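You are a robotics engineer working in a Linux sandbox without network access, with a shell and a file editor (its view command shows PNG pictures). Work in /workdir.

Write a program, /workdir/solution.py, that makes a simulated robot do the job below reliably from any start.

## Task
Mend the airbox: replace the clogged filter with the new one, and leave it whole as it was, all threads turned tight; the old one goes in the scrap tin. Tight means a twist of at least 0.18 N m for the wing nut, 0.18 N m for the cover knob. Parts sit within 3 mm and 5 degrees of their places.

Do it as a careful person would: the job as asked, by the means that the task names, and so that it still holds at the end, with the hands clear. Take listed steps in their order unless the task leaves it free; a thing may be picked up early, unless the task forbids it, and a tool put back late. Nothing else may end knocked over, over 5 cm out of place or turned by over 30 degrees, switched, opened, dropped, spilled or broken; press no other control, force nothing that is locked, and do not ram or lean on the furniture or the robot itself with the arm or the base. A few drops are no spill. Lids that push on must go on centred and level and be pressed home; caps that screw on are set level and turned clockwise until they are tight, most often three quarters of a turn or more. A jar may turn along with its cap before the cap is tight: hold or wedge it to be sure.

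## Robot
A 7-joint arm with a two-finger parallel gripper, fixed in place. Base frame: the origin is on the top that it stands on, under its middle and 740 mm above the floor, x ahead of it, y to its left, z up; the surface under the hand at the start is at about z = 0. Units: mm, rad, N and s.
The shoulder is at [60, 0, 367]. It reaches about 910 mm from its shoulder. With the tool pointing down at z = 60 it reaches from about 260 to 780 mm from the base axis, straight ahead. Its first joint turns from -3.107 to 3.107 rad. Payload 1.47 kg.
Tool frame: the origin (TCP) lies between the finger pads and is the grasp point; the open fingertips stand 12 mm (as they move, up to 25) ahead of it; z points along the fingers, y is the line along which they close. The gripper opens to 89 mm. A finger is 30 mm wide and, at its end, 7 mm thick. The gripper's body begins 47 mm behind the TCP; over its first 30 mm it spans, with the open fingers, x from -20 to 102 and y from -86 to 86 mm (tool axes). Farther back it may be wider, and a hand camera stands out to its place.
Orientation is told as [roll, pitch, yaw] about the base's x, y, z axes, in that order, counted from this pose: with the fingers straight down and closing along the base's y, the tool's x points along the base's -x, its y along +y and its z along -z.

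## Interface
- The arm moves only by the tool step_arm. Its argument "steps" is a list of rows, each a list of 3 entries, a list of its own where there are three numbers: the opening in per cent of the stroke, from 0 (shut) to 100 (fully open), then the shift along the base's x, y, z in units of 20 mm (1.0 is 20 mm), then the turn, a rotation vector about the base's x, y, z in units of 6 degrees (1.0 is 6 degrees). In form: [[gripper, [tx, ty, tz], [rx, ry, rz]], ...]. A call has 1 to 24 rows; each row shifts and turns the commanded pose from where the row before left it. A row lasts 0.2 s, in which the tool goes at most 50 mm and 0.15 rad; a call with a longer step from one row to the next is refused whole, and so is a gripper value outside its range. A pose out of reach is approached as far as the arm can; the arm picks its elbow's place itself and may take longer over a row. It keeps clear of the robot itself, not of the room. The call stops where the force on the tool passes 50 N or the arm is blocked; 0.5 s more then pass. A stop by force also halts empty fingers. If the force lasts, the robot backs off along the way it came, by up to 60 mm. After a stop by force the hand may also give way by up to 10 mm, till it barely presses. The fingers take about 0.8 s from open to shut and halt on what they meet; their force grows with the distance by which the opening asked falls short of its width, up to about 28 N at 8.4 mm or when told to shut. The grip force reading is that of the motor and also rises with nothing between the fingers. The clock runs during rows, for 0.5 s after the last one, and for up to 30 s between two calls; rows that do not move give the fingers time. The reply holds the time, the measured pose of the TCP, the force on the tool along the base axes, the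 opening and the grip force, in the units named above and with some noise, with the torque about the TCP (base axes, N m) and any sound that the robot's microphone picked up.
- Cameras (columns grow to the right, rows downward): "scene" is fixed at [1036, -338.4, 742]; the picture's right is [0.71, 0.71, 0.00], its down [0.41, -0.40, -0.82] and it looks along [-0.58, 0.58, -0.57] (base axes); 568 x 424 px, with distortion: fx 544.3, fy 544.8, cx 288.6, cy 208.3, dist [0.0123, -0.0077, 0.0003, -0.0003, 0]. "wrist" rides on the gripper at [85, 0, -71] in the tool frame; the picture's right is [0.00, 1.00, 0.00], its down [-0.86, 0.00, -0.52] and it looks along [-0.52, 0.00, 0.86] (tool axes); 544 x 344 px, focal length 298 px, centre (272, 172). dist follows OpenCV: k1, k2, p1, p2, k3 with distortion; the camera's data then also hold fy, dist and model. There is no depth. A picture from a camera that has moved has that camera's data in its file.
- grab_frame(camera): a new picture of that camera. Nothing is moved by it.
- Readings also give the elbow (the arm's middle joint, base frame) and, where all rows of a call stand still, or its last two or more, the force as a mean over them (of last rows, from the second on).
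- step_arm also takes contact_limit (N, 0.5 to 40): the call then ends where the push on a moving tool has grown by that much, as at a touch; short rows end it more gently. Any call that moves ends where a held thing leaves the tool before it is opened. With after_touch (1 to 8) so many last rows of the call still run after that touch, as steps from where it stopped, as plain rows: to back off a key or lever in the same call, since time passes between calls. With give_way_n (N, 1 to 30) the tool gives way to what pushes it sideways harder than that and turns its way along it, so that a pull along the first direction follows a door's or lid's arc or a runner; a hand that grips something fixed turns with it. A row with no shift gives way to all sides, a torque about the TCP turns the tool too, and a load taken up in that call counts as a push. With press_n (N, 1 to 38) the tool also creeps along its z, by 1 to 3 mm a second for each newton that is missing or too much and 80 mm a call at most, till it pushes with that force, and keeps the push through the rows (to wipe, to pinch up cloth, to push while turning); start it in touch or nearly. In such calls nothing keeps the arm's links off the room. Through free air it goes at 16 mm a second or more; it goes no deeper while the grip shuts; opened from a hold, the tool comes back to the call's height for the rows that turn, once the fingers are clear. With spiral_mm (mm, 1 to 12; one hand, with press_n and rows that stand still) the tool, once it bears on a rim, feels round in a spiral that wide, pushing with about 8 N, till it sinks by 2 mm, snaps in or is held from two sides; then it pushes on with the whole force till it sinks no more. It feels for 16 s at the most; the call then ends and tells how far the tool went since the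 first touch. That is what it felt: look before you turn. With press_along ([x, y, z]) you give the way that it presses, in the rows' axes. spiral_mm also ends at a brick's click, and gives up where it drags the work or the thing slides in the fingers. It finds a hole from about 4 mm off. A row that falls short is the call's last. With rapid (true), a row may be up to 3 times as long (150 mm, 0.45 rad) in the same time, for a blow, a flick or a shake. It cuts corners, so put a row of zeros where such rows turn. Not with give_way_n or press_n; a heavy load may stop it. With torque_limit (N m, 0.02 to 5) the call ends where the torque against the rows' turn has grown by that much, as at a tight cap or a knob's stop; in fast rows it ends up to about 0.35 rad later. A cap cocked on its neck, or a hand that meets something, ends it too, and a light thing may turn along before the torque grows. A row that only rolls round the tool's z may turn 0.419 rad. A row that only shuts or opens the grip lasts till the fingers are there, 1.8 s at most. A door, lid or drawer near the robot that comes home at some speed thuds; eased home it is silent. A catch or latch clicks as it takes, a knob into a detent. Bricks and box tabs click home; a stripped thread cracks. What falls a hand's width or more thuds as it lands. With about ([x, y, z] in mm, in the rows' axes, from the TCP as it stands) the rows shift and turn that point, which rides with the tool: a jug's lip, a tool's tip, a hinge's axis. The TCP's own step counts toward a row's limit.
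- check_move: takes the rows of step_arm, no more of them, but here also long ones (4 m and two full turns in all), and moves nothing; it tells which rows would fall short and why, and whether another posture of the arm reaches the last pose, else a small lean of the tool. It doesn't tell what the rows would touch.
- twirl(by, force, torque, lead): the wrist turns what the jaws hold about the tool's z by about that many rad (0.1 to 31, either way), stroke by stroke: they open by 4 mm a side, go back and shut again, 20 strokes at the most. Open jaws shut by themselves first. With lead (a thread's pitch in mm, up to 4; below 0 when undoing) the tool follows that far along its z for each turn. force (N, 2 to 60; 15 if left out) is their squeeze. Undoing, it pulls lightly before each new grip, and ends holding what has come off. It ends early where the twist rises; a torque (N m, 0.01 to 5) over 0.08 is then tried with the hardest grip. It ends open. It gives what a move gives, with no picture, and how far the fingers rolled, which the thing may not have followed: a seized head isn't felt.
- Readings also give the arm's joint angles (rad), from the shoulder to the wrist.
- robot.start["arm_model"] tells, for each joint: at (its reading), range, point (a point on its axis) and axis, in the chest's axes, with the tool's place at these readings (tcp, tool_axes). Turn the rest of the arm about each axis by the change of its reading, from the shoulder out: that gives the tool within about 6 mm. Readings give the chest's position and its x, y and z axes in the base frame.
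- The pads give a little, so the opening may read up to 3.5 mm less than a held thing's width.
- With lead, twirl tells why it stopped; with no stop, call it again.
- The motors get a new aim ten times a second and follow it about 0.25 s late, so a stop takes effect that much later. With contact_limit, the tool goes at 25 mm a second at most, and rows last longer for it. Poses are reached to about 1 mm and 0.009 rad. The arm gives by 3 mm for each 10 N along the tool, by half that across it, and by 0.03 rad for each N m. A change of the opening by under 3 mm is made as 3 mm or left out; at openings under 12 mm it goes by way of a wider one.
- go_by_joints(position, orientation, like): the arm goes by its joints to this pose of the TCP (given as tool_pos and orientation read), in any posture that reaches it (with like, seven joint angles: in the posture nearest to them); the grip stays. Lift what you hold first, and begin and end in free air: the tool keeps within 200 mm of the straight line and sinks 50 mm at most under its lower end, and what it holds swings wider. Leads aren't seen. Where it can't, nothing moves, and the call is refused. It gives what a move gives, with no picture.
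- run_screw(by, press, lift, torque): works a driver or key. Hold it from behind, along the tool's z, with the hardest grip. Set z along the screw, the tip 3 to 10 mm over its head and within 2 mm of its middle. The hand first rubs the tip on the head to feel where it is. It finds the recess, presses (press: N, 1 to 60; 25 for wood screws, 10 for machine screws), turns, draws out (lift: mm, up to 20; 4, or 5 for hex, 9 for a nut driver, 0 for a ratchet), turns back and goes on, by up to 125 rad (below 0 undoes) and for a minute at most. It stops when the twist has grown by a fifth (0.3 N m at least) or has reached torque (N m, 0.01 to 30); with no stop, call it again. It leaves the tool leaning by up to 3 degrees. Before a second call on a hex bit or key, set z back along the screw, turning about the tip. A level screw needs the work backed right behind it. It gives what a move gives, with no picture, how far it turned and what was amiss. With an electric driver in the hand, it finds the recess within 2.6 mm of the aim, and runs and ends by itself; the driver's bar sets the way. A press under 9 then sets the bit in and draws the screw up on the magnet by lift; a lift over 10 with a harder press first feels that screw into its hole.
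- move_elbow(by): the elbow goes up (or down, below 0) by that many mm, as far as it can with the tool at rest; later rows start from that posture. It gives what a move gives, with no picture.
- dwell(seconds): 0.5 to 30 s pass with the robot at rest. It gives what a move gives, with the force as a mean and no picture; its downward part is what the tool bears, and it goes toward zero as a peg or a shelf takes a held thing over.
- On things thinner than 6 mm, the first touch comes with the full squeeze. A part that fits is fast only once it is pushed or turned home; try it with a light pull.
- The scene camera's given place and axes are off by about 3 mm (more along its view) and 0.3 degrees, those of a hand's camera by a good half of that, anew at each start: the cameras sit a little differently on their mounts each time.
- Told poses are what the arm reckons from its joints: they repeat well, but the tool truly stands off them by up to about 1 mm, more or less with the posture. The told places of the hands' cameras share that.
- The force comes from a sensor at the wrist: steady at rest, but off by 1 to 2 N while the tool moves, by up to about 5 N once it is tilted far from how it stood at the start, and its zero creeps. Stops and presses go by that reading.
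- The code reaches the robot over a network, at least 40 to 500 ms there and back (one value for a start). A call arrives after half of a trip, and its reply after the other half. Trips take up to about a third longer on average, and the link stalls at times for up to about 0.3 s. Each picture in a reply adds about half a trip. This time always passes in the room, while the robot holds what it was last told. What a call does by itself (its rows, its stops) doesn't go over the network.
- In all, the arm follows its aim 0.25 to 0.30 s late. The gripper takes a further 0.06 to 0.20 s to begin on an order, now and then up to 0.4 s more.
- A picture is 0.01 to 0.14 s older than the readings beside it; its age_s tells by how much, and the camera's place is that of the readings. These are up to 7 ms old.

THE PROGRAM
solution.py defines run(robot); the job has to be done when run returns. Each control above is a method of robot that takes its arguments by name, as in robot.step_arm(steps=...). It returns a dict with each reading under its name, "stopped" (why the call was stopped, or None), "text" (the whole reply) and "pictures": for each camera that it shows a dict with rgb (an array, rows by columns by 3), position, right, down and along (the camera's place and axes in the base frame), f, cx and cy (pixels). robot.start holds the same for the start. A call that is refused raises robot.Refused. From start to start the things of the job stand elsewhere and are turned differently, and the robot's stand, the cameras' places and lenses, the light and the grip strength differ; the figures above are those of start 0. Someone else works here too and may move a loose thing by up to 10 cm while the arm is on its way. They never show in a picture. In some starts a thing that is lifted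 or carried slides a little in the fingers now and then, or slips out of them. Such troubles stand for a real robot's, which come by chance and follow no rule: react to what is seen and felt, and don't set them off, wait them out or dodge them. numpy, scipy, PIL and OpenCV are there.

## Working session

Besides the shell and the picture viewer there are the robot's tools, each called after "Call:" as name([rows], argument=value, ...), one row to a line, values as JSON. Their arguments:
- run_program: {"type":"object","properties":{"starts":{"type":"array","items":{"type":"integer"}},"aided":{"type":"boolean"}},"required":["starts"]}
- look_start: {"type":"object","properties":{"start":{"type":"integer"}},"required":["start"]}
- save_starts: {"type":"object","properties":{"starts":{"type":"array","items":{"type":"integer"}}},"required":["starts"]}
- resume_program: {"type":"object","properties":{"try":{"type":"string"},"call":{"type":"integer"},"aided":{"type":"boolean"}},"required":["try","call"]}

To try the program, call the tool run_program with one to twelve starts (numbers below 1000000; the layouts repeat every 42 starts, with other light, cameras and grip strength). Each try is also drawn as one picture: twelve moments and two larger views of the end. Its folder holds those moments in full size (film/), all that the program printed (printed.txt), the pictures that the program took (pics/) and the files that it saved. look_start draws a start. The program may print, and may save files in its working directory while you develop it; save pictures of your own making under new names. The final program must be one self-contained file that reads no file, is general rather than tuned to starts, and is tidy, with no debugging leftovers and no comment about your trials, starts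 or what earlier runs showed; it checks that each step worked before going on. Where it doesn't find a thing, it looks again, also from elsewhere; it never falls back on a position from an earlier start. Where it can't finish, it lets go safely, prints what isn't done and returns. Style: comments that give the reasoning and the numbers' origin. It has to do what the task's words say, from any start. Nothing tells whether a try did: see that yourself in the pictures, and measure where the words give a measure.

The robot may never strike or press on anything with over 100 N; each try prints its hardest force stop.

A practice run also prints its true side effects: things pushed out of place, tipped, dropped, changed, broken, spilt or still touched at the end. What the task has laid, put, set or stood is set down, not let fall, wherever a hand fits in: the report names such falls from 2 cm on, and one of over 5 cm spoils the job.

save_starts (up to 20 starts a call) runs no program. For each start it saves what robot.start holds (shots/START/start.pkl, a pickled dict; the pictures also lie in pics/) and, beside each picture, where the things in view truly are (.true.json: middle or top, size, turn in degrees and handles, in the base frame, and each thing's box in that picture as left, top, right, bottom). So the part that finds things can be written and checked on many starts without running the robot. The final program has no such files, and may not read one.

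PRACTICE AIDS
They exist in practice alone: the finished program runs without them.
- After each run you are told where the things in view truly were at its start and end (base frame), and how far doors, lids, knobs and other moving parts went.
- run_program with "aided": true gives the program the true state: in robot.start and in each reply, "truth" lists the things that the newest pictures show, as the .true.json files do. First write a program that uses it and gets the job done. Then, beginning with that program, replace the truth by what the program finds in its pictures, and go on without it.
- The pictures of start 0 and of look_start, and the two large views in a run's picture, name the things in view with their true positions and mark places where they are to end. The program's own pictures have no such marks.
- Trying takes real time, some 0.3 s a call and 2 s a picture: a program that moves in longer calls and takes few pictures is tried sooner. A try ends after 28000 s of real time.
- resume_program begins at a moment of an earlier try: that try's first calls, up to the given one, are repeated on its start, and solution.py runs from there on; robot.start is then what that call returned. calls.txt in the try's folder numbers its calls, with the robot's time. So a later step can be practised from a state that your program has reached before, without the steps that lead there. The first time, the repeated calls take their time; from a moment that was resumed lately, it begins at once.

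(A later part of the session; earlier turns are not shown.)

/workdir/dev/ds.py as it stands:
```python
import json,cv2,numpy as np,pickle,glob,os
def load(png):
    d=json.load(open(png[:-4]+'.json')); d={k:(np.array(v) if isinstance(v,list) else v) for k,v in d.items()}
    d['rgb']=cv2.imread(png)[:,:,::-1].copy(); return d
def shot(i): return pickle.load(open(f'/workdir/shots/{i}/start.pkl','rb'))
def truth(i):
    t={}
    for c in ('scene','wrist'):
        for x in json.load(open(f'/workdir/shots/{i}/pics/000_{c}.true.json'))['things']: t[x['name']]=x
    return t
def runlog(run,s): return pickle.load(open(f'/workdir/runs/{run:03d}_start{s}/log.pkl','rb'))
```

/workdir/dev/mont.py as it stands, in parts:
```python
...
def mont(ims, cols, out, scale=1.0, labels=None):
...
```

Call:
run_program(starts=[1,6,11,20], aided=true)

```text
start 1: the program ran to its end; ended at 702 s after 434 calls; force stops 0; side effects: air seal is still touched; picture: runs/020_start1/film.png
truly, at the start (base frame, mm): new filter middle [144.0, -488.0, 23.0], turned 30.0 degrees; airbox cover middle [290.0, -630.0, 117.0], turned -90.0 degrees; cover knob middle [290.0, -630.0, 178.0], turned -90.0 degrees; air scrap top [200.0, -789.0, 4.0], turned -122.0 degrees
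truly, at the end (base frame, mm): new filter middle [291.0, -631.0, 89.0], turned 23.0 degrees; filter lid middle [291.0, -630.0, 116.0], turned -87.0 degrees; stud seal middle [-30.0, -680.0, 7.0], turned 0.0 degrees; airbox cover middle [300.0, -401.0, 51.0], turned -90.0 degrees; wing nut middle [290.0, -630.0, 137.0], turned -10.0 degrees; clogged filter middle [206.0, -788.0, 27.0], turned -134.0 degrees; air scrap top [200.0, -789.0, 4.0], turned -122.0 degrees; scrap tin middle [200.0, -789.0, 14.0], turned -122.0 degrees; rocker arm middle [98.0, -930.0, 7.0], turned -102.0 degrees
FAIL Trouble('the seal was missed') ['g', 'fetch'] # 430

start 6: the program ran to its end; ended at 741 s after 447 calls; force stops 0; side effects: air seal is still touched; picture: runs/020_start6/film.png
truly, at the start (base frame, mm): new filter middle [219.0, -344.0, 23.0], turned 175.0 degrees; airbox cover middle [290.0, -530.0, 117.0], turned -90.0 degrees; cover knob middle [290.0, -530.0, 178.0], turned -90.0 degrees; air scrap top [282.0, -784.0, 4.0], turned -68.0 degrees; vent plug middle [258.0, -95.0, 9.0], turned -90.0 degrees; gear cover middle [345.0, 0.0, 23.0], turned -90.0 degrees; oil seal middle [258.0, -40.0, 4.0], turned -90.0 degrees
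truly, at the end (base frame, mm): new filter middle [289.0, -531.0, 89.0], turned -171.0 degrees; filter lid middle [290.0, -530.0, 116.0], turned -90.0 degrees; stud seal middle [508.0, -381.0, 6.0], turned -30.0 degrees; airbox cover middle [100.0, -480.0, 51.0], turned -90.0 degrees; wing nut middle [290.0, -530.0, 137.0], turned 170.0 degrees; cover knob middle [59.0, -650.0, 10.0], turned 91.0 degrees; clogged filter middle [287.0, -786.0, 27.0], turned -79.0 degrees; leaflet middle [557.0, -742.0, 133.0], turned -89.0 degrees; vent plug middle [258.0, -95.0, 9.0], turned -90.0 degrees; gear cover middle [345.0, 0.0, 23.0], turned -90.0 degrees; oil seal middle [258.0, -40.0, 4.0], turned -90.0 degrees
FAIL Trouble('the seal was missed') ['g', 'fetch'] # 443

start 11: the program ran to its end; ended at 808 s after 460 calls; force stops 0; side effects: air seal is still touched; picture: runs/020_start11/film.png
truly, at the start (base frame, mm): new filter middle [198.0, 247.0, 23.0], turned 12.0 degrees; airbox cover middle [380.0, 240.0, 117.0], turned 0.0 degrees; cover knob middle [380.0, 240.0, 178.0], turned 0.0 degrees; air scrap top [600.0, 207.0, 4.0], turned 17.0 degrees
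truly, at the end (base frame, mm): new filter middle [381.0, 239.0, 89.0], turned 4.0 degrees; filter lid middle [381.0, 239.0, 116.0], turned 0.0 degrees; stud seal middle [611.0, 39.0, 7.0], turned -6.0 degrees; airbox cover middle [341.0, 40.0, 51.0], turned 0.0 degrees; wing nut middle [380.0, 240.0, 137.0], turned 54.0 degrees; cover knob middle [521.0, -41.0, 10.0], turned 179.0 degrees; clogged filter middle [596.0, 204.0, 27.0], turned 0.0 degrees; rocker arm middle [680.0, 48.0, 7.0], turned -12.0 degrees; scrap tin middle [600.0, 207.0, 14.0], turned 17.0 degrees; leaflet middle [588.0, 491.0, 133.0], turned -5.0 degrees
FAIL Trouble('the seal was missed') ['g', 'fetch'] # 456

start 20: the program ran to its end; ended at 465 s after 310 calls; force stops 0; side effects: none; picture: runs/020_start20/film.png
truly, at the start (base frame, mm): new filter middle [197.0, 188.0, 23.0], turned 133.0 degrees; airbox cover middle [330.0, 290.0, 117.0], turned 0.0 degrees; cover knob middle [330.0, 290.0, 178.0], turned 0.0 degrees; air scrap top [452.0, 140.0, 4.0], turned -33.0 degrees; leaflet middle [367.0, 542.0, 133.0], turned -1.0 degrees
truly, at the end (base frame, mm): new filter middle [152.0, 243.0, 23.0], turned 133.0 degrees; filter lid middle [31.0, 390.0, 12.0], turned 0.0 degrees; stud seal middle [560.0, 79.0, 6.0], turned -31.0 degrees; airbox cover middle [531.0, 320.0, 51.0], turned 30.0 degrees; wing nut middle [630.0, 179.0, 10.0], turned 58.0 degrees; cover knob middle [440.0, -1.0, 10.0], turned 151.0 degrees; clogged filter middle [447.0, 135.0, 27.0], turned 7.0 degrees; air scrap top [452.0, 140.0, 4.0], turned -33.0 degrees; scrap tin middle [452.0, 140.0, 14.0], turned -33.0 degrees; vent plug middle [-105.0, 258.0, 9.0], turned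 0.0 degrees; oil seal middle [-160.0, 258.0, 4.0], turned 0.0 degrees; leaflet middle [367.0, 542.0, 133.0], turned -1.0 degrees; rocker arm middle [630.0, 98.0, 7.0], turned -12.0 degrees
FAIL Trouble('the new filter was missed') ['g', 'fit_new_filter'] # 306
```

```bash
cd /workdir && grep -n -A22 '> fit_new_filter' runs/020_start20/log.txt | cut -c1-260; echo; tail -22 runs/020_start1/log.txt | grep -v '^ *File\|^    ' | cut -c1-260 | head -12; for s in 1 6 11 20; do echo == $s; grep TRUTH runs/020_start$s/log.txt | grep -v 'look\|wings\|fail' | awk '{$1="";print}' | sed -E 's/^ (grasped|lifted|carried|over stud|released) ([a-z ]+) \[[^]]*\] yaw [^ ]+ tilt ([^ ]+) in tool (.*)/\1|\2|\3|\4/' | awk -F'|' '{split($2,a," "); n=a[length(a)]; if(n!=p){printf "\n%s: ",n; p=n}; gsub(/ /,"",$4); if($1!="released") printf "%s%s%s ",substr($1,1,1),$4,($3>0?"t"$3:"")}'; echo; done
```

```text
317:> fit_new_filter #295
318->> sight new filter #295
319-  #296 451 step n7 g100 d[-171.2,-123.1,-0.0] r[-0.07,-0.1,0.72]  p:[196.2,187.2,240.6] o:[-0.005,-0.3,2.881] F:[0.7,0.1,0.5] T:[0.01,0.08,0.01] w:88.8 g:0.0 q:[0.433,-0.642,0.281,2.827,0.442,1.166,0.682]
320-  #297 453 step n2 g100 d[0.2,0.2,-84.2] r[-0.0,0.0,0.0]  p:[196.6,187.7,156.1] o:[0.002,-0.3,2.88] F:[0.1,0.4,0.7] T:[-0.02,-0.02,0.01] w:88.8 g:0.1 q:[0.454,-0.358,0.342,2.923,0.538,0.796,0.602]
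321-  #298 453 step n1 g100 d[0.0,0.0,0.0] r[0.0,0.0,0.0]  p:[196.5,187.6,156.0] o:[0.0,-0.3,2.88] mF:[-0.02,0.33,0.66] T:[-0.02,-0.03,0.0] w:88.8 g:0.1 q:[0.454,-0.36,0.342,2.925,0.538,0.794,0.602]
322-   TRUTH look new filter new filter [197.0, 188.0, 23.0] yaw 133.0 tilt 0 in tool [39.7, -0.5, 126.9]
323-   TRUTH look new filter filter lid [31.0, 390.0, 12.0] yaw 0.0 tilt 0 in tool [-160.2, -152.7, 200.3]
324-  #300 455 step n2 g100 d[0.0,0.0,84.0] r[0.0,-0.0,0.0]  p:[196.8,187.4,240.3] o:[-0.003,-0.297,2.88] F:[0.4,0.1,0.5] T:[0.02,0.05,0.0] w:88.8 g:0.1 q:[0.431,-0.642,0.286,2.827,0.443,1.166,0.686]
325-  #301 456 step n4 g100 d[5.8,-42.9,-0.1] r[0.01,0.12,0.3]  p:[202.2,145.3,240.5] o:[-0.004,-0.419,-3.1] F:[0.0,0.2,-0.2] T:[0.0,0.02,0.0] w:88.8 g:0.2 q:[0.403,-0.532,0.162,2.766,0.286,1.293,0.353]
326-  #302 457 step n1 g51 d[0.0,0.0,0.0] r[0.0,0.0,0.0]  p:[202.4,145.2,240.6] o:[-0.002,-0.419,-3.1] mF:[0.09,0.27,-0.15] T:[0.0,0.02,0.0] w:44.9 g:0.0 q:[0.401,-0.532,0.162,2.766,0.286,1.293,0.353]
327-  #303 459 step n6 g51 d[0.1,-0.1,-162.2] r[-0.0,0.0,0.0]  p:[202.4,145.3,78.2] o:[0.0,-0.426,-3.102] F:[-0.1,0.0,0.3] T:[0.03,-0.04,-0.01] w:44.9 g:0.0 q:[0.417,0.087,0.213,2.861,0.391,0.592,0.223]
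328-  #304 461 step n7 g51 d[0.0,0.0,-32.1] r[0.0,-0.0,0.0] contac=4 p:[202.1,145.4,46.4] o:[0.0,-0.424,-3.102] F:[0.0,0.3,0.0] T:[0.0,0.0,0.0] w:44.9 g:0.2 q:[0.415,0.248,0.222,2.836,0.422,0.452,0.182]
329-  #305 463 step n1 g0 d[0.0,0.0,0.0] r[0.0,0.0,0.0]  p:[202.1,145.4,46.4] o:[0.0,-0.422,-3.102] mF:[0.13,0.29,0.07] T:[-0.01,0.02,0.0] w:0.0 g:22.7 q:[0.415,0.248,0.222,2.836,0.424,0.452,0.182]
330-   TRUTH grasped new filter new filter [152.0, 243.0, 23.0] yaw 133.0 tilt 0 in tool [-32.6, -99.5, 40.3]
331-Traceback (most recent call last):
332-  File "solution.py", line 876, in run
333-    try: job.run(); print('DONE')
334-         ~~~~~~~^^
335-  File "solution.py", line 754, in run
336-    self.fit_new_filter()
337-    ~~~~~~~~~~~~~~~~~~~^^
338-  File "solution.py", line 791, in g
339-    try: return f(self,*a,**k)

<run_path>.Trouble: the seal was missed

  #431 701 step n1 g0 d[0.0,0.0,0.0] r[0.0,0.0,0.0]  p:[-30.3,-679.6,28.3] o:[0.0,0.002,2.878] mF:[0.05,-0.06,0.21] T:[0.03,0.03,0.02] w:11.9 g:27.8 q:[-1.691,1.199,-0.019,1.035,0.024,0.908,-1.45]
   TRUTH fail new filter [291.0, -631.0, 89.0] yaw 23.0 tilt 0 in tool [297.7, -130.6, -60.1]
   TRUTH fail stud seal [-30.0, -680.0, 7.0] yaw 0.0 tilt 1 in tool [0.4, 0.3, 21.3]
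   TRUTH fail airbox cover [300.0, -401.0, 51.0] yaw -90.0 tilt 0 in tool [246.3, -355.0, -22.2]
   TRUTH fail cover knob [20.0, -450.0, 10.0] yaw 134.0 tilt 0 in tool [-11.3, -234.8, 18.3]
  #433 702 step n1 g0 d[0.0,0.0,0.0] r[0.0,0.0,0.0]  p:[-30.3,-679.6,28.3] o:[0.0,0.002,2.878] mF:[0.03,-0.06,0.22] T:[0.01,0.01,0.02] w:11.9 g:28.6 q:[-1.693,1.199,-0.019,1.035,0.024,0.908,-1.45]
   TRUTH fail new filter [291.0, -631.0, 89.0] yaw 23.0 tilt 0 in tool [297.7, -130.6, -60.1]
   TRUTH fail filter lid [291.0, -630.0, 116.0] yaw -87.0 tilt 0 in tool [297.5, -131.6, -87.1]
   TRUTH fail stud seal [-30.0, -680.0, 7.0] yaw 0.0 tilt 1 in tool [0.4, 0.3, 21.3]
   TRUTH fail airbox cover [300.0, -401.0, 51.0] yaw -90.0 tilt 0 in tool [246.3, -355.0, -22.2]
== 1

knob: l[-0.0,-0.3,18.7] c[0.4,0.2,18.0] 
cover: g[-0.4,-0.2,65.6] 
knob: g[20.6,-324.3,171.6] 
cover: l[-0.7,0.2,65.2] 
knob: l[21.2,-324.8,296.2] 
cover: c[-0.6,-0.4,65.1] 
knob: c[-182.9,-219.2,296.4] 
cover: c[282.6,-112.5,283.8] 
knob: 
cover: 
seal: g[0.2,-0.0,20.9] l[0.6,-0.0,20.9] c[1.0,-0.1,20.8] 
nut: l[-0.2,0.2,17.0] c[-0.1,-0.0,17.4] 
lid: g[-0.3,-0.2,24.3] l[-0.2,-0.3,25.9] c[-0.0,-0.2,25.7] 
filter: g[-211.9,-74.5,-38.1] g[-9.1,-43.5,20.8] l[-282.7,-73.6,65.3] 
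lid: l[-259.4,87.5,94.3] 
filter: l[-9.1,-44.1,20.0]t1 c[-368.2,-36.6,8.6] 
lid: c[-260.0,53.6,95.1] 
filter: c[-9.1,-44.2,21.0]t1 g[5.1,-44.8,22.3] o[5.4,-44.1,21.9]t1 
lid: g[-0.3,-0.1,24.4] o[-1.2,-0.1,25.1] 
nut: g[0.0,-0.0,17.7] g[-389.8,-102.6,21.5] o[-0.0,-0.1,18.0] 
seal: g[0.4,0.3,21.3]t1 
== 6

knob: l[-0.0,-0.4,18.6] c[-0.8,-0.5,18.2] 
cover: g[-0.3,0.4,65.4] 
knob: g[-260.3,-11.7,172.4] 
cover: l[-0.4,0.1,64.5] 
knob: l[-260.4,-12.0,296.5] 
cover: c[-0.5,0.3,64.8] 
knob: c[-120.7,127.9,296.4] 
cover: 
knob: 
seal: g[-0.6,0.1,21.8] l[-1.1,0.2,22.2] c[-1.6,0.4,21.7] 
nut: l[-1.2,-0.7,17.0] c[-0.6,0.9,16.6] 
lid: g[0.3,0.7,24.3] l[-0.0,0.0,24.3] c[-0.4,0.7,24.8] 
filter: g[-111.5,138.8,31.4] g[-7.9,-43.6,20.6]t1 l[-182.4,138.9,133.9] 
lid: l[-273.8,-0.4,85.4] 
filter: l[-8.5,-43.8,20.3]t1 c[-380.1,270.5,-1.8] c[-8.5,-43.8,20.7]t1 g[5.1,44.7,22.8] o[5.1,44.9,22.0] 
lid: g[-0.1,0.3,23.9] o[-0.9,0.2,24.6] 
nut: g[0.6,-0.5,18.9] o[-0.4,0.5,19.3] 
seal: g[-0.1,1.1,21.7] g[-387.1,-169.2,24.1] 
== 11

knob: l[-0.8,0.2,17.8] c[-1.2,-0.3,17.5] 
cover: g[-0.7,1.1,65.5] 
knob: g[-314.5,-18.0,171.3] 
cover: l[-0.4,1.1,65.0] 
knob: l[-315.5,-18.2,295.8] 
cover: c[-0.1,1.2,65.4] 
knob: c[-161.6,116.8,296.7] 
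cover: 
knob: 
seal: g[0.2,-0.2,21.7] l[0.5,0.3,21.5] c[0.5,-0.3,21.0] 
nut: l[-2.7,0.4,17.8] c[-1.0,0.5,17.9] 
lid: g[0.3,1.4,24.1] l[0.3,0.3,30.6] c[0.6,0.3,30.0] 
filter: g[-39.9,208.1,114.2] g[6.1,43.7,22.5] l[10.8,208.1,228.1] l[6.1,43.6,21.8] c[-102.9,387.3,278.7] c[6.1,43.6,22.9]t2 
lid: 
filter: g[5.6,44.6,21.3]t1 o[5.9,45.0,21.6] 
lid: o[85.5,-182.3,209.3] 
filter: 
lid: g[0.0,0.3,24.1] o[-0.7,1.4,24.7] 
nut: g[0.6,1.3,18.0] o[-0.8,1.4,18.5] 
seal: g[0.8,1.3,20.2]t1 
== 20

knob: l[-0.5,-0.7,18.1] c[-0.9,-0.3,17.8]t1 
cover: g[-1.1,0.7,66.7] 
knob: g[-310.5,31.8,173.0] 
cover: l[-1.1,0.0,66.5] 
knob: l[-310.1,32.1,296.8] 
cover: c[-0.9,-0.2,66.4] 
knob: c[-165.8,-289.0,299.5] 
cover: 
knob: 
seal: g[0.0,-0.8,22.4] l[0.6,-1.0,22.1] c[-0.5,-1.1,22.5] 
nut: l[-0.6,-1.0,16.5] c[-1.3,-0.2,16.5] 
lid: g[-0.2,0.5,25.2] l[-0.7,1.1,25.3] c[0.3,1.3,25.3] 
filter: g[42.1,210.9,78.5] g[6.8,44.0,22.3] l[92.3,210.7,193.0] l[5.8,44.5,22.7] c[-101.8,197.9,281.2] c[6.1,45.0,22.8]t1 
lid: 
filter: g[-32.6,-99.5,40.3] 
```

```bash
cd /workdir && cat > dev/lg.py <<'E'
import sys,re
# lg.py run start from_pattern [n lines] : compact log
run,s,pat=sys.argv[1:4]; n=int(sys.argv[4]) if len(sys.argv)>4 else 30
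L=open(f'/workdir/runs/{int(run):03d}_start{s}/log.txt').read().split('\n')
i=next(k for k,l in enumerate(L) if re.search(pat,l))
for l in L[i:i+n]:
    l=re.sub(r' q:\[[^]]*\]','',l); l=l.replace('-0.0,','0,').replace('0.0,','0,').replace('-0.0]','0]').replace('0.0]','0]').replace(' step','').replace(' d[0,0,0]','').replace(' r[0,0,0]','')
    l=re.sub(r'o:\[[^,]*,[^,]*,([^]]*)\]',r'o:\1',l) if '-o' not in sys.argv else l
    print(l.strip()[:330])
E
grep -h '^> ' runs/020_start11/log.txt | tr '\n' ';'; echo; for s in 1 6 11; do grep -n 'press_' runs/020_start$s/log.txt | cut -c1-420; done; python3 dev/lg.py 20 11 '> take_off cover knob' 14;  python3 dev/lg.py 20 11 '>> slide_on wing' 12; python3 dev/lg.py 20 11 '>>> tighten' 8;python3 dev/lg.py 20 6 '>>> tighten' 8; grep -h -B1 '>>> tighten' runs/020_start*/log.txt | grep torque | cut -c1-200
```

```text
> survey #1;> take_off cover knob #27;> park cover knob #85;> take_off cover #95;> park cover #106;> take_off seal #116;> park seal #132;> take_off wing nut #142;> park wing nut #230;> take_off filter lid #240;> park filter lid #251;> scrap_old_filter #262;> fit_new_filter #296;> fetch filter lid #320;> put_on filter lid #332;> fetch wing nut #342;> put_on wing nut #355;> fetch seal #445;
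397:  #362 605 step n2 g0 d[0.0,0.0,0.0] r[0.0,0.0,0.0] press_=8,spiral=4,press_=[0, 0, -1] p:[290.2,-529.6,163.8] o:[-0.005,0.005,-2.733] mF:[-0.17,1.21,7.13] T:[0.05,0.0,0.01] w:16.8 g:27.9 q:[-0.955,0.572,-0.239,1.759,0.18,0.836,-1.688] the tool went since the first touch:[0.1,0.6,-3.2] stopped in row 2:it sank and bears again,or is held from two sides; the commanded pose is now the measured one
397:  #362 643 step n2 g0 d[0.0,0.0,0.0] r[0.0,0.0,0.0] press_=8,spiral=4,press_=[0, 0, -1] p:[378.5,240.4,163.6] o:[0.0,-0.009,-0.934] mF:[0.1,-0.83,7.53] T:[0.01,0.03,0.01] w:16.7 g:28.0 q:[1.133,0.077,-0.478,2.499,0.049,0.576,-1.593] the tool went since the first touch:[-1.3,0.0,-3.2] stopped in row 2:it sank and bears again,or is held from two sides; the commanded pose is now the measured one
> take_off cover knob #27
>> unscrew cover knob #27
#28 32 n1 g100 d[0,0,4.9]  p:[380,239.9,240] o:-0.146 F:[0.2,0,-0.3] T:[0,0.04,-0.01] w:88.7 g:0.0
#29 38 n24 g100 d[-0.1,0,0] r[0,0,-3.06]  p:[380.1,239.9,239.8] o:3.082 F:[0,0.2,0] T:[-0.03,0,0] w:88.7 g:0.0
#30 42 n16 g100 d[-0.1,0,0] r[0,0,-2.04]  p:[380,239.8,240] o:1.05 F:[-0.1,0,-0.1] T:[0,-0.02,0] w:88.7 g:0.0
#31 43 move  by=200 p:[380,239.8,239.9] o:1.052 F:[0.3,-0.1,0.3] T:[0.02,0.05,0] w:88.7 g:0.1 out of reach,approached as far as the arm can:row 1
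#32 44 n1 g58  p:[380,239.8,239.9] o:1.052 mF:[-0.01,-0.13,0] T:[0.02,-0.03,0] w:52.1 g:0.1
#33 45 n1 g58 d[0,0.1,-11.5]  p:[380.1,239.3,227.9] o:1.054 F:[0,0,0.2] T:[0,0.01,0] w:52.1 g:0.1
#34 48 n7 g58 d[0,0,-31.8] contac=4 p:[380.7,239.9,197.0] o:1.054 F:[0.1,0.1,0.2] T:[-0.01,0.02,0] w:52.1 g:0.1
#35 49 n1 g0  p:[379.4,240.6,197.0] o:1.051 mF:[-1.51,0.54,1.09] T:[0.15,0.24,0] w:34.4 g:28.2
#36 53 n14 g0 r[0,0,5.24]  p:[379.4,240,197.6] o:-0.002 F:[-5.2,-0.5,4.1] T:[0.03,0.02,-0.04] w:34.4 g:28.1
#37 55 n4 g0 d[0,0,2.5]  p:[379.4,240,197.6] o:-0.002 mF:[-3.14,0.51,-0.58] T:[0.06,0.02,0] w:34.4 g:28.3
#38 56 n4 g0 d[0,0,5.0] contac=4 p:[379.4,240,197.6] o:-0.004 F:[-0.8,0.3,0.1] T:[0.07,0.1,-0.02] w:34.4 g:28.1 stopped in row 3:TOUCH
#39 57 n1 g58  p:[380,239.9,198.2] o:-0.002 mF:[-0.23,0.03,0.06] T:[-0.01,0.02,-0.01] w:52.4 g:0.0
>> slide_on wing nut #357
#358 629 n1 g0  p:[380.3,239.8,219.5] o:-0.932 mF:[0.2,-0.04,-0.05] T:[0,0.01,-0.01] w:16.7 g:27.8
TRUTH over stud wing nut wing nut [382.0, 240, 201.0] yaw 127.0 tilt 0 in tool [-0.8, 1.4, 18.5]
#360 634 n18 g0 d[0,0,-51.1] contac=4 p:[380,239.9,168.9] o:-0.923 F:[0,0,0.3] T:[0,0.02,0] w:16.7 g:28.2
#361 635 n6 g0 d[0,0,-9.0] contac=3 p:[379.7,240.2,166.8] o:-0.923 F:[-0.1,-0.2,0.6] T:[0.01,0.05,0] w:16.7 g:27.7 stopped in row 4:TOUCH
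#362 643 n2 g0 press_=8,spiral=4,press_=[0, 0, -1] p:[378.5,240.4,163.6] o:-0.934 mF:[0.1,-0.83,7.53] T:[0.01,0.03,0.01] w:16.7 g:28.0 the tool went since the first touch:[-1.3,0,-3.2] stopped in row 2:it sank and bears again,or is held from two sides; the commanded pose is now the measured one
>> screw_on wing nut #362
#363 646 n9 g0 r[0,0,-3.14] torque=0.22 p:[379.1,239.9,162.8] o:2.208 F:[3.0,-0.8,-2.5] T:[0.01,-0.05,0.01] w:16.7 g:27.9
#364 648 n1 g60  p:[378.3,240.6,163.8] o:2.208 mF:[0.67,-0.24,-0.32] T:[-0.01,0.02,-0.01] w:52.7 g:0.1
#365 650 n9 g60 r[0,0,3.14]  p:[378.2,240.6,163.7] o:-0.927 F:[0.2,0.1,0.3] T:[-0.02,0.03,-0.02] w:52.7 g:0.0
#366 651 n1 g60 d[1.5,-0.4,-0.6]  p:[380.5,240.1,162.4] o:-0.934 F:[0.2,0,0.3] T:[-0.01,0.03,-0.01] w:52.7 g:0.0
#367 653 n1 g0  p:[379.2,239.7,162.2] o:-0.932 mF:[-1.01,-0.91,0.75] T:[-0.08,0.08,-0.01] w:16.7 g:27.9
>>> tighten #423
#424 766 n1 g0 r[0,0,-0.05]  p:[379.0,239.6,157.3] o:-1.613 F:[0.2,-0.1,0.2] T:[0.01,0.03,0.17] w:16.4 g:27.7
#425 767 n1 g0 r[0,0,-0.05]  p:[379.0,239.8,157.3] o:-1.662 F:[-0.2,-0.1,0.6] T:[0,0.02,0.16] w:16.7 g:28.0
#426 768 n1 g0 r[0,0,-0.05]  p:[379.0,239.8,157.3] o:-1.71 F:[-0.1,-0.1,0.2] T:[0.01,0.05,0.19] w:16.7 g:27.7
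#427 769 n1 g0 r[0,0,-0.05]  p:[379.0,240,157.3] o:-1.761 F:[0.5,0.2,0.5] T:[-0.02,0.05,0.26] w:16.7 g:28.0
#428 770 n1 g0 r[0,0,-0.05]  p:[379.0,240,157.3] o:-1.807 F:[0,0.3,0.2] T:[-0.08,-0.05,0.3] w:16.7 g:27.4
#429 771 n1 g0 r[0,0,-0.05]  p:[379.0,240,157.3] o:-1.857 F:[2.1,2.2,0.4] T:[-0.08,-0.04,0.33] w:16.7 g:28.4
#430 772 n6 g0 r[0,0,-2.2] torque=0.22 p:[378.8,239.8,157.2] o:-2.166 F:[0,0.8,0.4] T:[0.01,0.07,-0.22] w:16.7 g:27.8 stopped in row 3:the torque grew by the amount asked; the commanded pose is now the measured one
>>> tighten #423
#424 717 n1 g0 r[0,0,-0.05]  p:[290.4,-529.4,157.3] o:2.704 F:[0.2,0.5,-0.2] T:[0.02,0.02,0.18] w:16.8 g:28.4
#425 718 n1 g0 r[0,0,-0.05]  p:[290.4,-529.4,157.3] o:2.656 F:[-0.1,0.6,0.1] T:[0.08,-0.05,0.27] w:16.8 g:28.2
#426 719 n1 g0 r[0,0,-0.05]  p:[290.4,-529.4,157.3] o:2.613 F:[-0.3,0.5,0.3] T:[0.04,0.01,0.32] w:16.8 g:27.7
#427 720 n1 g0 r[0,0,-0.05]  p:[290.4,-529.4,157.3] o:2.56 F:[0.5,-0.6,-0.2] T:[-0.07,-0.05,0.36] w:16.8 g:28.0
#428 721 n1 g60  p:[290.4,-529.4,157.3] o:2.55 mF:[0.32,0.05,-0.34] T:[0.01,0.05,0.01] w:52.9 g:0.1
#429 722 n2 g60 d[0,0,35.0]  p:[290.3,-529.4,191.8] o:2.55 F:[0.3,0,-0.5] T:[0.01,0.04,0.01] w:52.9 g:0.1
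#430 723 n1 g60  p:[290.5,-529.4,192.9] o:2.55 mF:[0.3,-0.02,-0.34] T:[0.02,0.05,0.01] w:52.9 g:0.0
  #411 677 step n9 g0 d[0.0,0.0,0.0] r[0.0,0.0,-3.14] torque=0.22 p:[289.7,-630.1,157.3] o:[-0.002,0.0,2.749] F:[0.2,-0.3,0.2] T:[0.05,-0.01,-0.06] w:16.7 g:27.7 q:[-1.25,0.887,0.044,1.216,-0.038,1.03
  #423 765 step n9 g0 d[0.0,0.0,0.0] r[0.0,0.0,-3.14] torque=0.22 p:[379.0,239.7,157.3] o:[-0.005,-0.016,-1.576] F:[-1.2,0.4,0.6] T:[-0.01,0.05,-0.13] w:16.4 g:27.9 q:[0.34,0.094,0.302,2.491,-0.066,0.
  #430 772 step n6 g0 d[0.0,0.0,0.0] r[0.0,0.0,-2.2] torque=0.22 p:[378.8,239.8,157.2] o:[-0.003,-0.014,-2.166] F:[0.0,0.8,0.4] T:[0.01,0.07,-0.22] w:16.7 g:27.8 q:[0.372,0.094,0.269,2.491,-0.049,0.57
  #437 780 step n5 g0 d[0.0,0.0,0.0] r[0.0,0.0,-1.61] torque=0.22 p:[379.1,240.2,157.1] o:[0.002,-0.014,-2.483] F:[0.2,0.2,0.5] T:[-0.02,-0.03,-0.06] w:16.4 g:27.2 q:[0.391,0.094,0.251,2.489,-0.045,0.
  #423 716 step n9 g0 d[0.0,0.0,0.0] r[0.0,0.0,-3.14] torque=0.22 p:[290.5,-529.4,157.3] o:[-0.002,0.006,2.742] F:[0.8,0.6,-0.4] T:[-0.02,0.01,-0.06] w:16.8 g:27.5 q:[-0.85,0.597,-0.358,1.768,0.278,0.
```

```bash
cd /workdir && python3 dev/lg.py 20 11 '> take_off filter lid' 16 | grep -v TRUTH | cut -c1-200; python3 - <<'E'
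import sys; sys.path.insert(0,'/workdir/dev')
from ds import *; from mont import mont
L=runlog(20,11)
print([l['tag'] for l in L][8:])
tags=['lifted cover knob','lifted cover','released cover knob','released cover','wings','lifted seal','lifted wing nut','grasped filter lid','lifted filter lid','bare filter','look tin','lifted clogged filter','released clogged filter','look new filter','over stud new filter','look filter lid','over stud filter lid','look wing nut','over stud wing nut','look seal']
ims=[next(l for l in L if l['tag']==t)['pic']['rgb'][:,:,::-1] for t in tags]
mont(ims,4,'/tmp/m.png',0.8,tags)
E
```

```text
> take_off filter lid #240
#241 436 n4 g60 d[0,0,178.0]  p:[530.1,50.3,240.1] o:-2.357 F:[0.2,-0.2,0.3] T:[0.01,0.03,-0.01] w:52.7 g:0.0
#242 438 n6 g60 d[-150,189.8,0]  p:[379.7,239.8,239.9] o:-2.358 F:[0,-0.2,0.3] T:[0.03,0.02,-0.01] w:52.7 g:0.1
#243 439 move  by=200 p:[380.1,239.6,240] o:-2.356 F:[0.1,-0.3,-0.1] T:[0.05,0.02,-0.02] w:52.7 g:0.0 out of reach,approached as far as the arm can:row 1
#244 440 n1 g61  p:[380.1,239.6,240.1] o:-2.356 mF:[0.18,-0.28,0.05] T:[0.06,0.02,-0.02] w:52.7 g:0.0
#245 442 n3 g61 d[0.1,0.1,-66.7]  p:[379.5,239.6,173.1] o:-2.356 F:[0.2,-0.1,0.3] T:[0,0.04,-0.01] w:52.7 g:0.1
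#246 444 n7 g61 d[0,0,-31.9] contac=4 p:[379.9,239.6,140.8] o:-2.356 F:[0.3,0,-0.1] T:[-0.01,0.05,-0.01] w:52.7 g:0.0
#247 446 n1 g0  p:[379.9,239.7,141.1] o:-2.356 mF:[0.15,-0.11,0.3] T:[-0.01,0,-0.01] w:32.9 g:27.9
#249 451 n18 g0 d[0,0,86.5] contac=12 p:[379.7,240.1,227.7] o:-2.356 F:[0,0,-0.6] T:[0,0.02,-0.01] w:32.9 g:27.4
#250 452 n1 g0  p:[379.7,240,227.6] o:-2.356 mF:[0.2,-0.05,-0.73] T:[0.01,0.09,-0.01] w:32.9 g:27.7
> park filter lid #251
#252 454 n6 g0 d[-139.9,180.1,0]  p:[240.5,419.8,228.3] o:-2.356 F:[0.1,0,-0.7] T:[-0.01,0.01,-0.01] w:32.9 g:28.0
#253 456 move  by=200 p:[240.4,419.8,228.0] o:-2.356 F:[0.1,-0.2,-0.5] T:[0.01,0.01,-0.01] w:32.9 g:27.9 out of reach,approached as far as the arm can:row 1
>> set_down filter lid #253
['lifted cover knob', 'carried cover knob', 'released cover knob', 'grasped cover', 'lifted cover', 'carried cover', 'released cover', 'wings', 'grasped seal', 'lifted seal', 'carried seal', 'released seal', 'lifted wing nut', 'carried wing nut', 'released wing nut', 'grasped filter lid', 'lifted filter lid', 'carried filter lid', 'released filter lid', 'bare filter', 'look tin', 'grasped clogged filter', 'lifted clogged filter', 'carried clogged filter', 'released clogged filter', 'look new filter', 'grasped new filter', 'over stud new filter', 'released new filter', 'look filter lid', 'grasped filter lid', 'over stud filter lid', 'released filter lid', 'look wing nut', 'grasped wing nut', 'over stud wing nut', 'released wing nut', 'look seal', 'grasped seal', 'fail', 'fail']
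```

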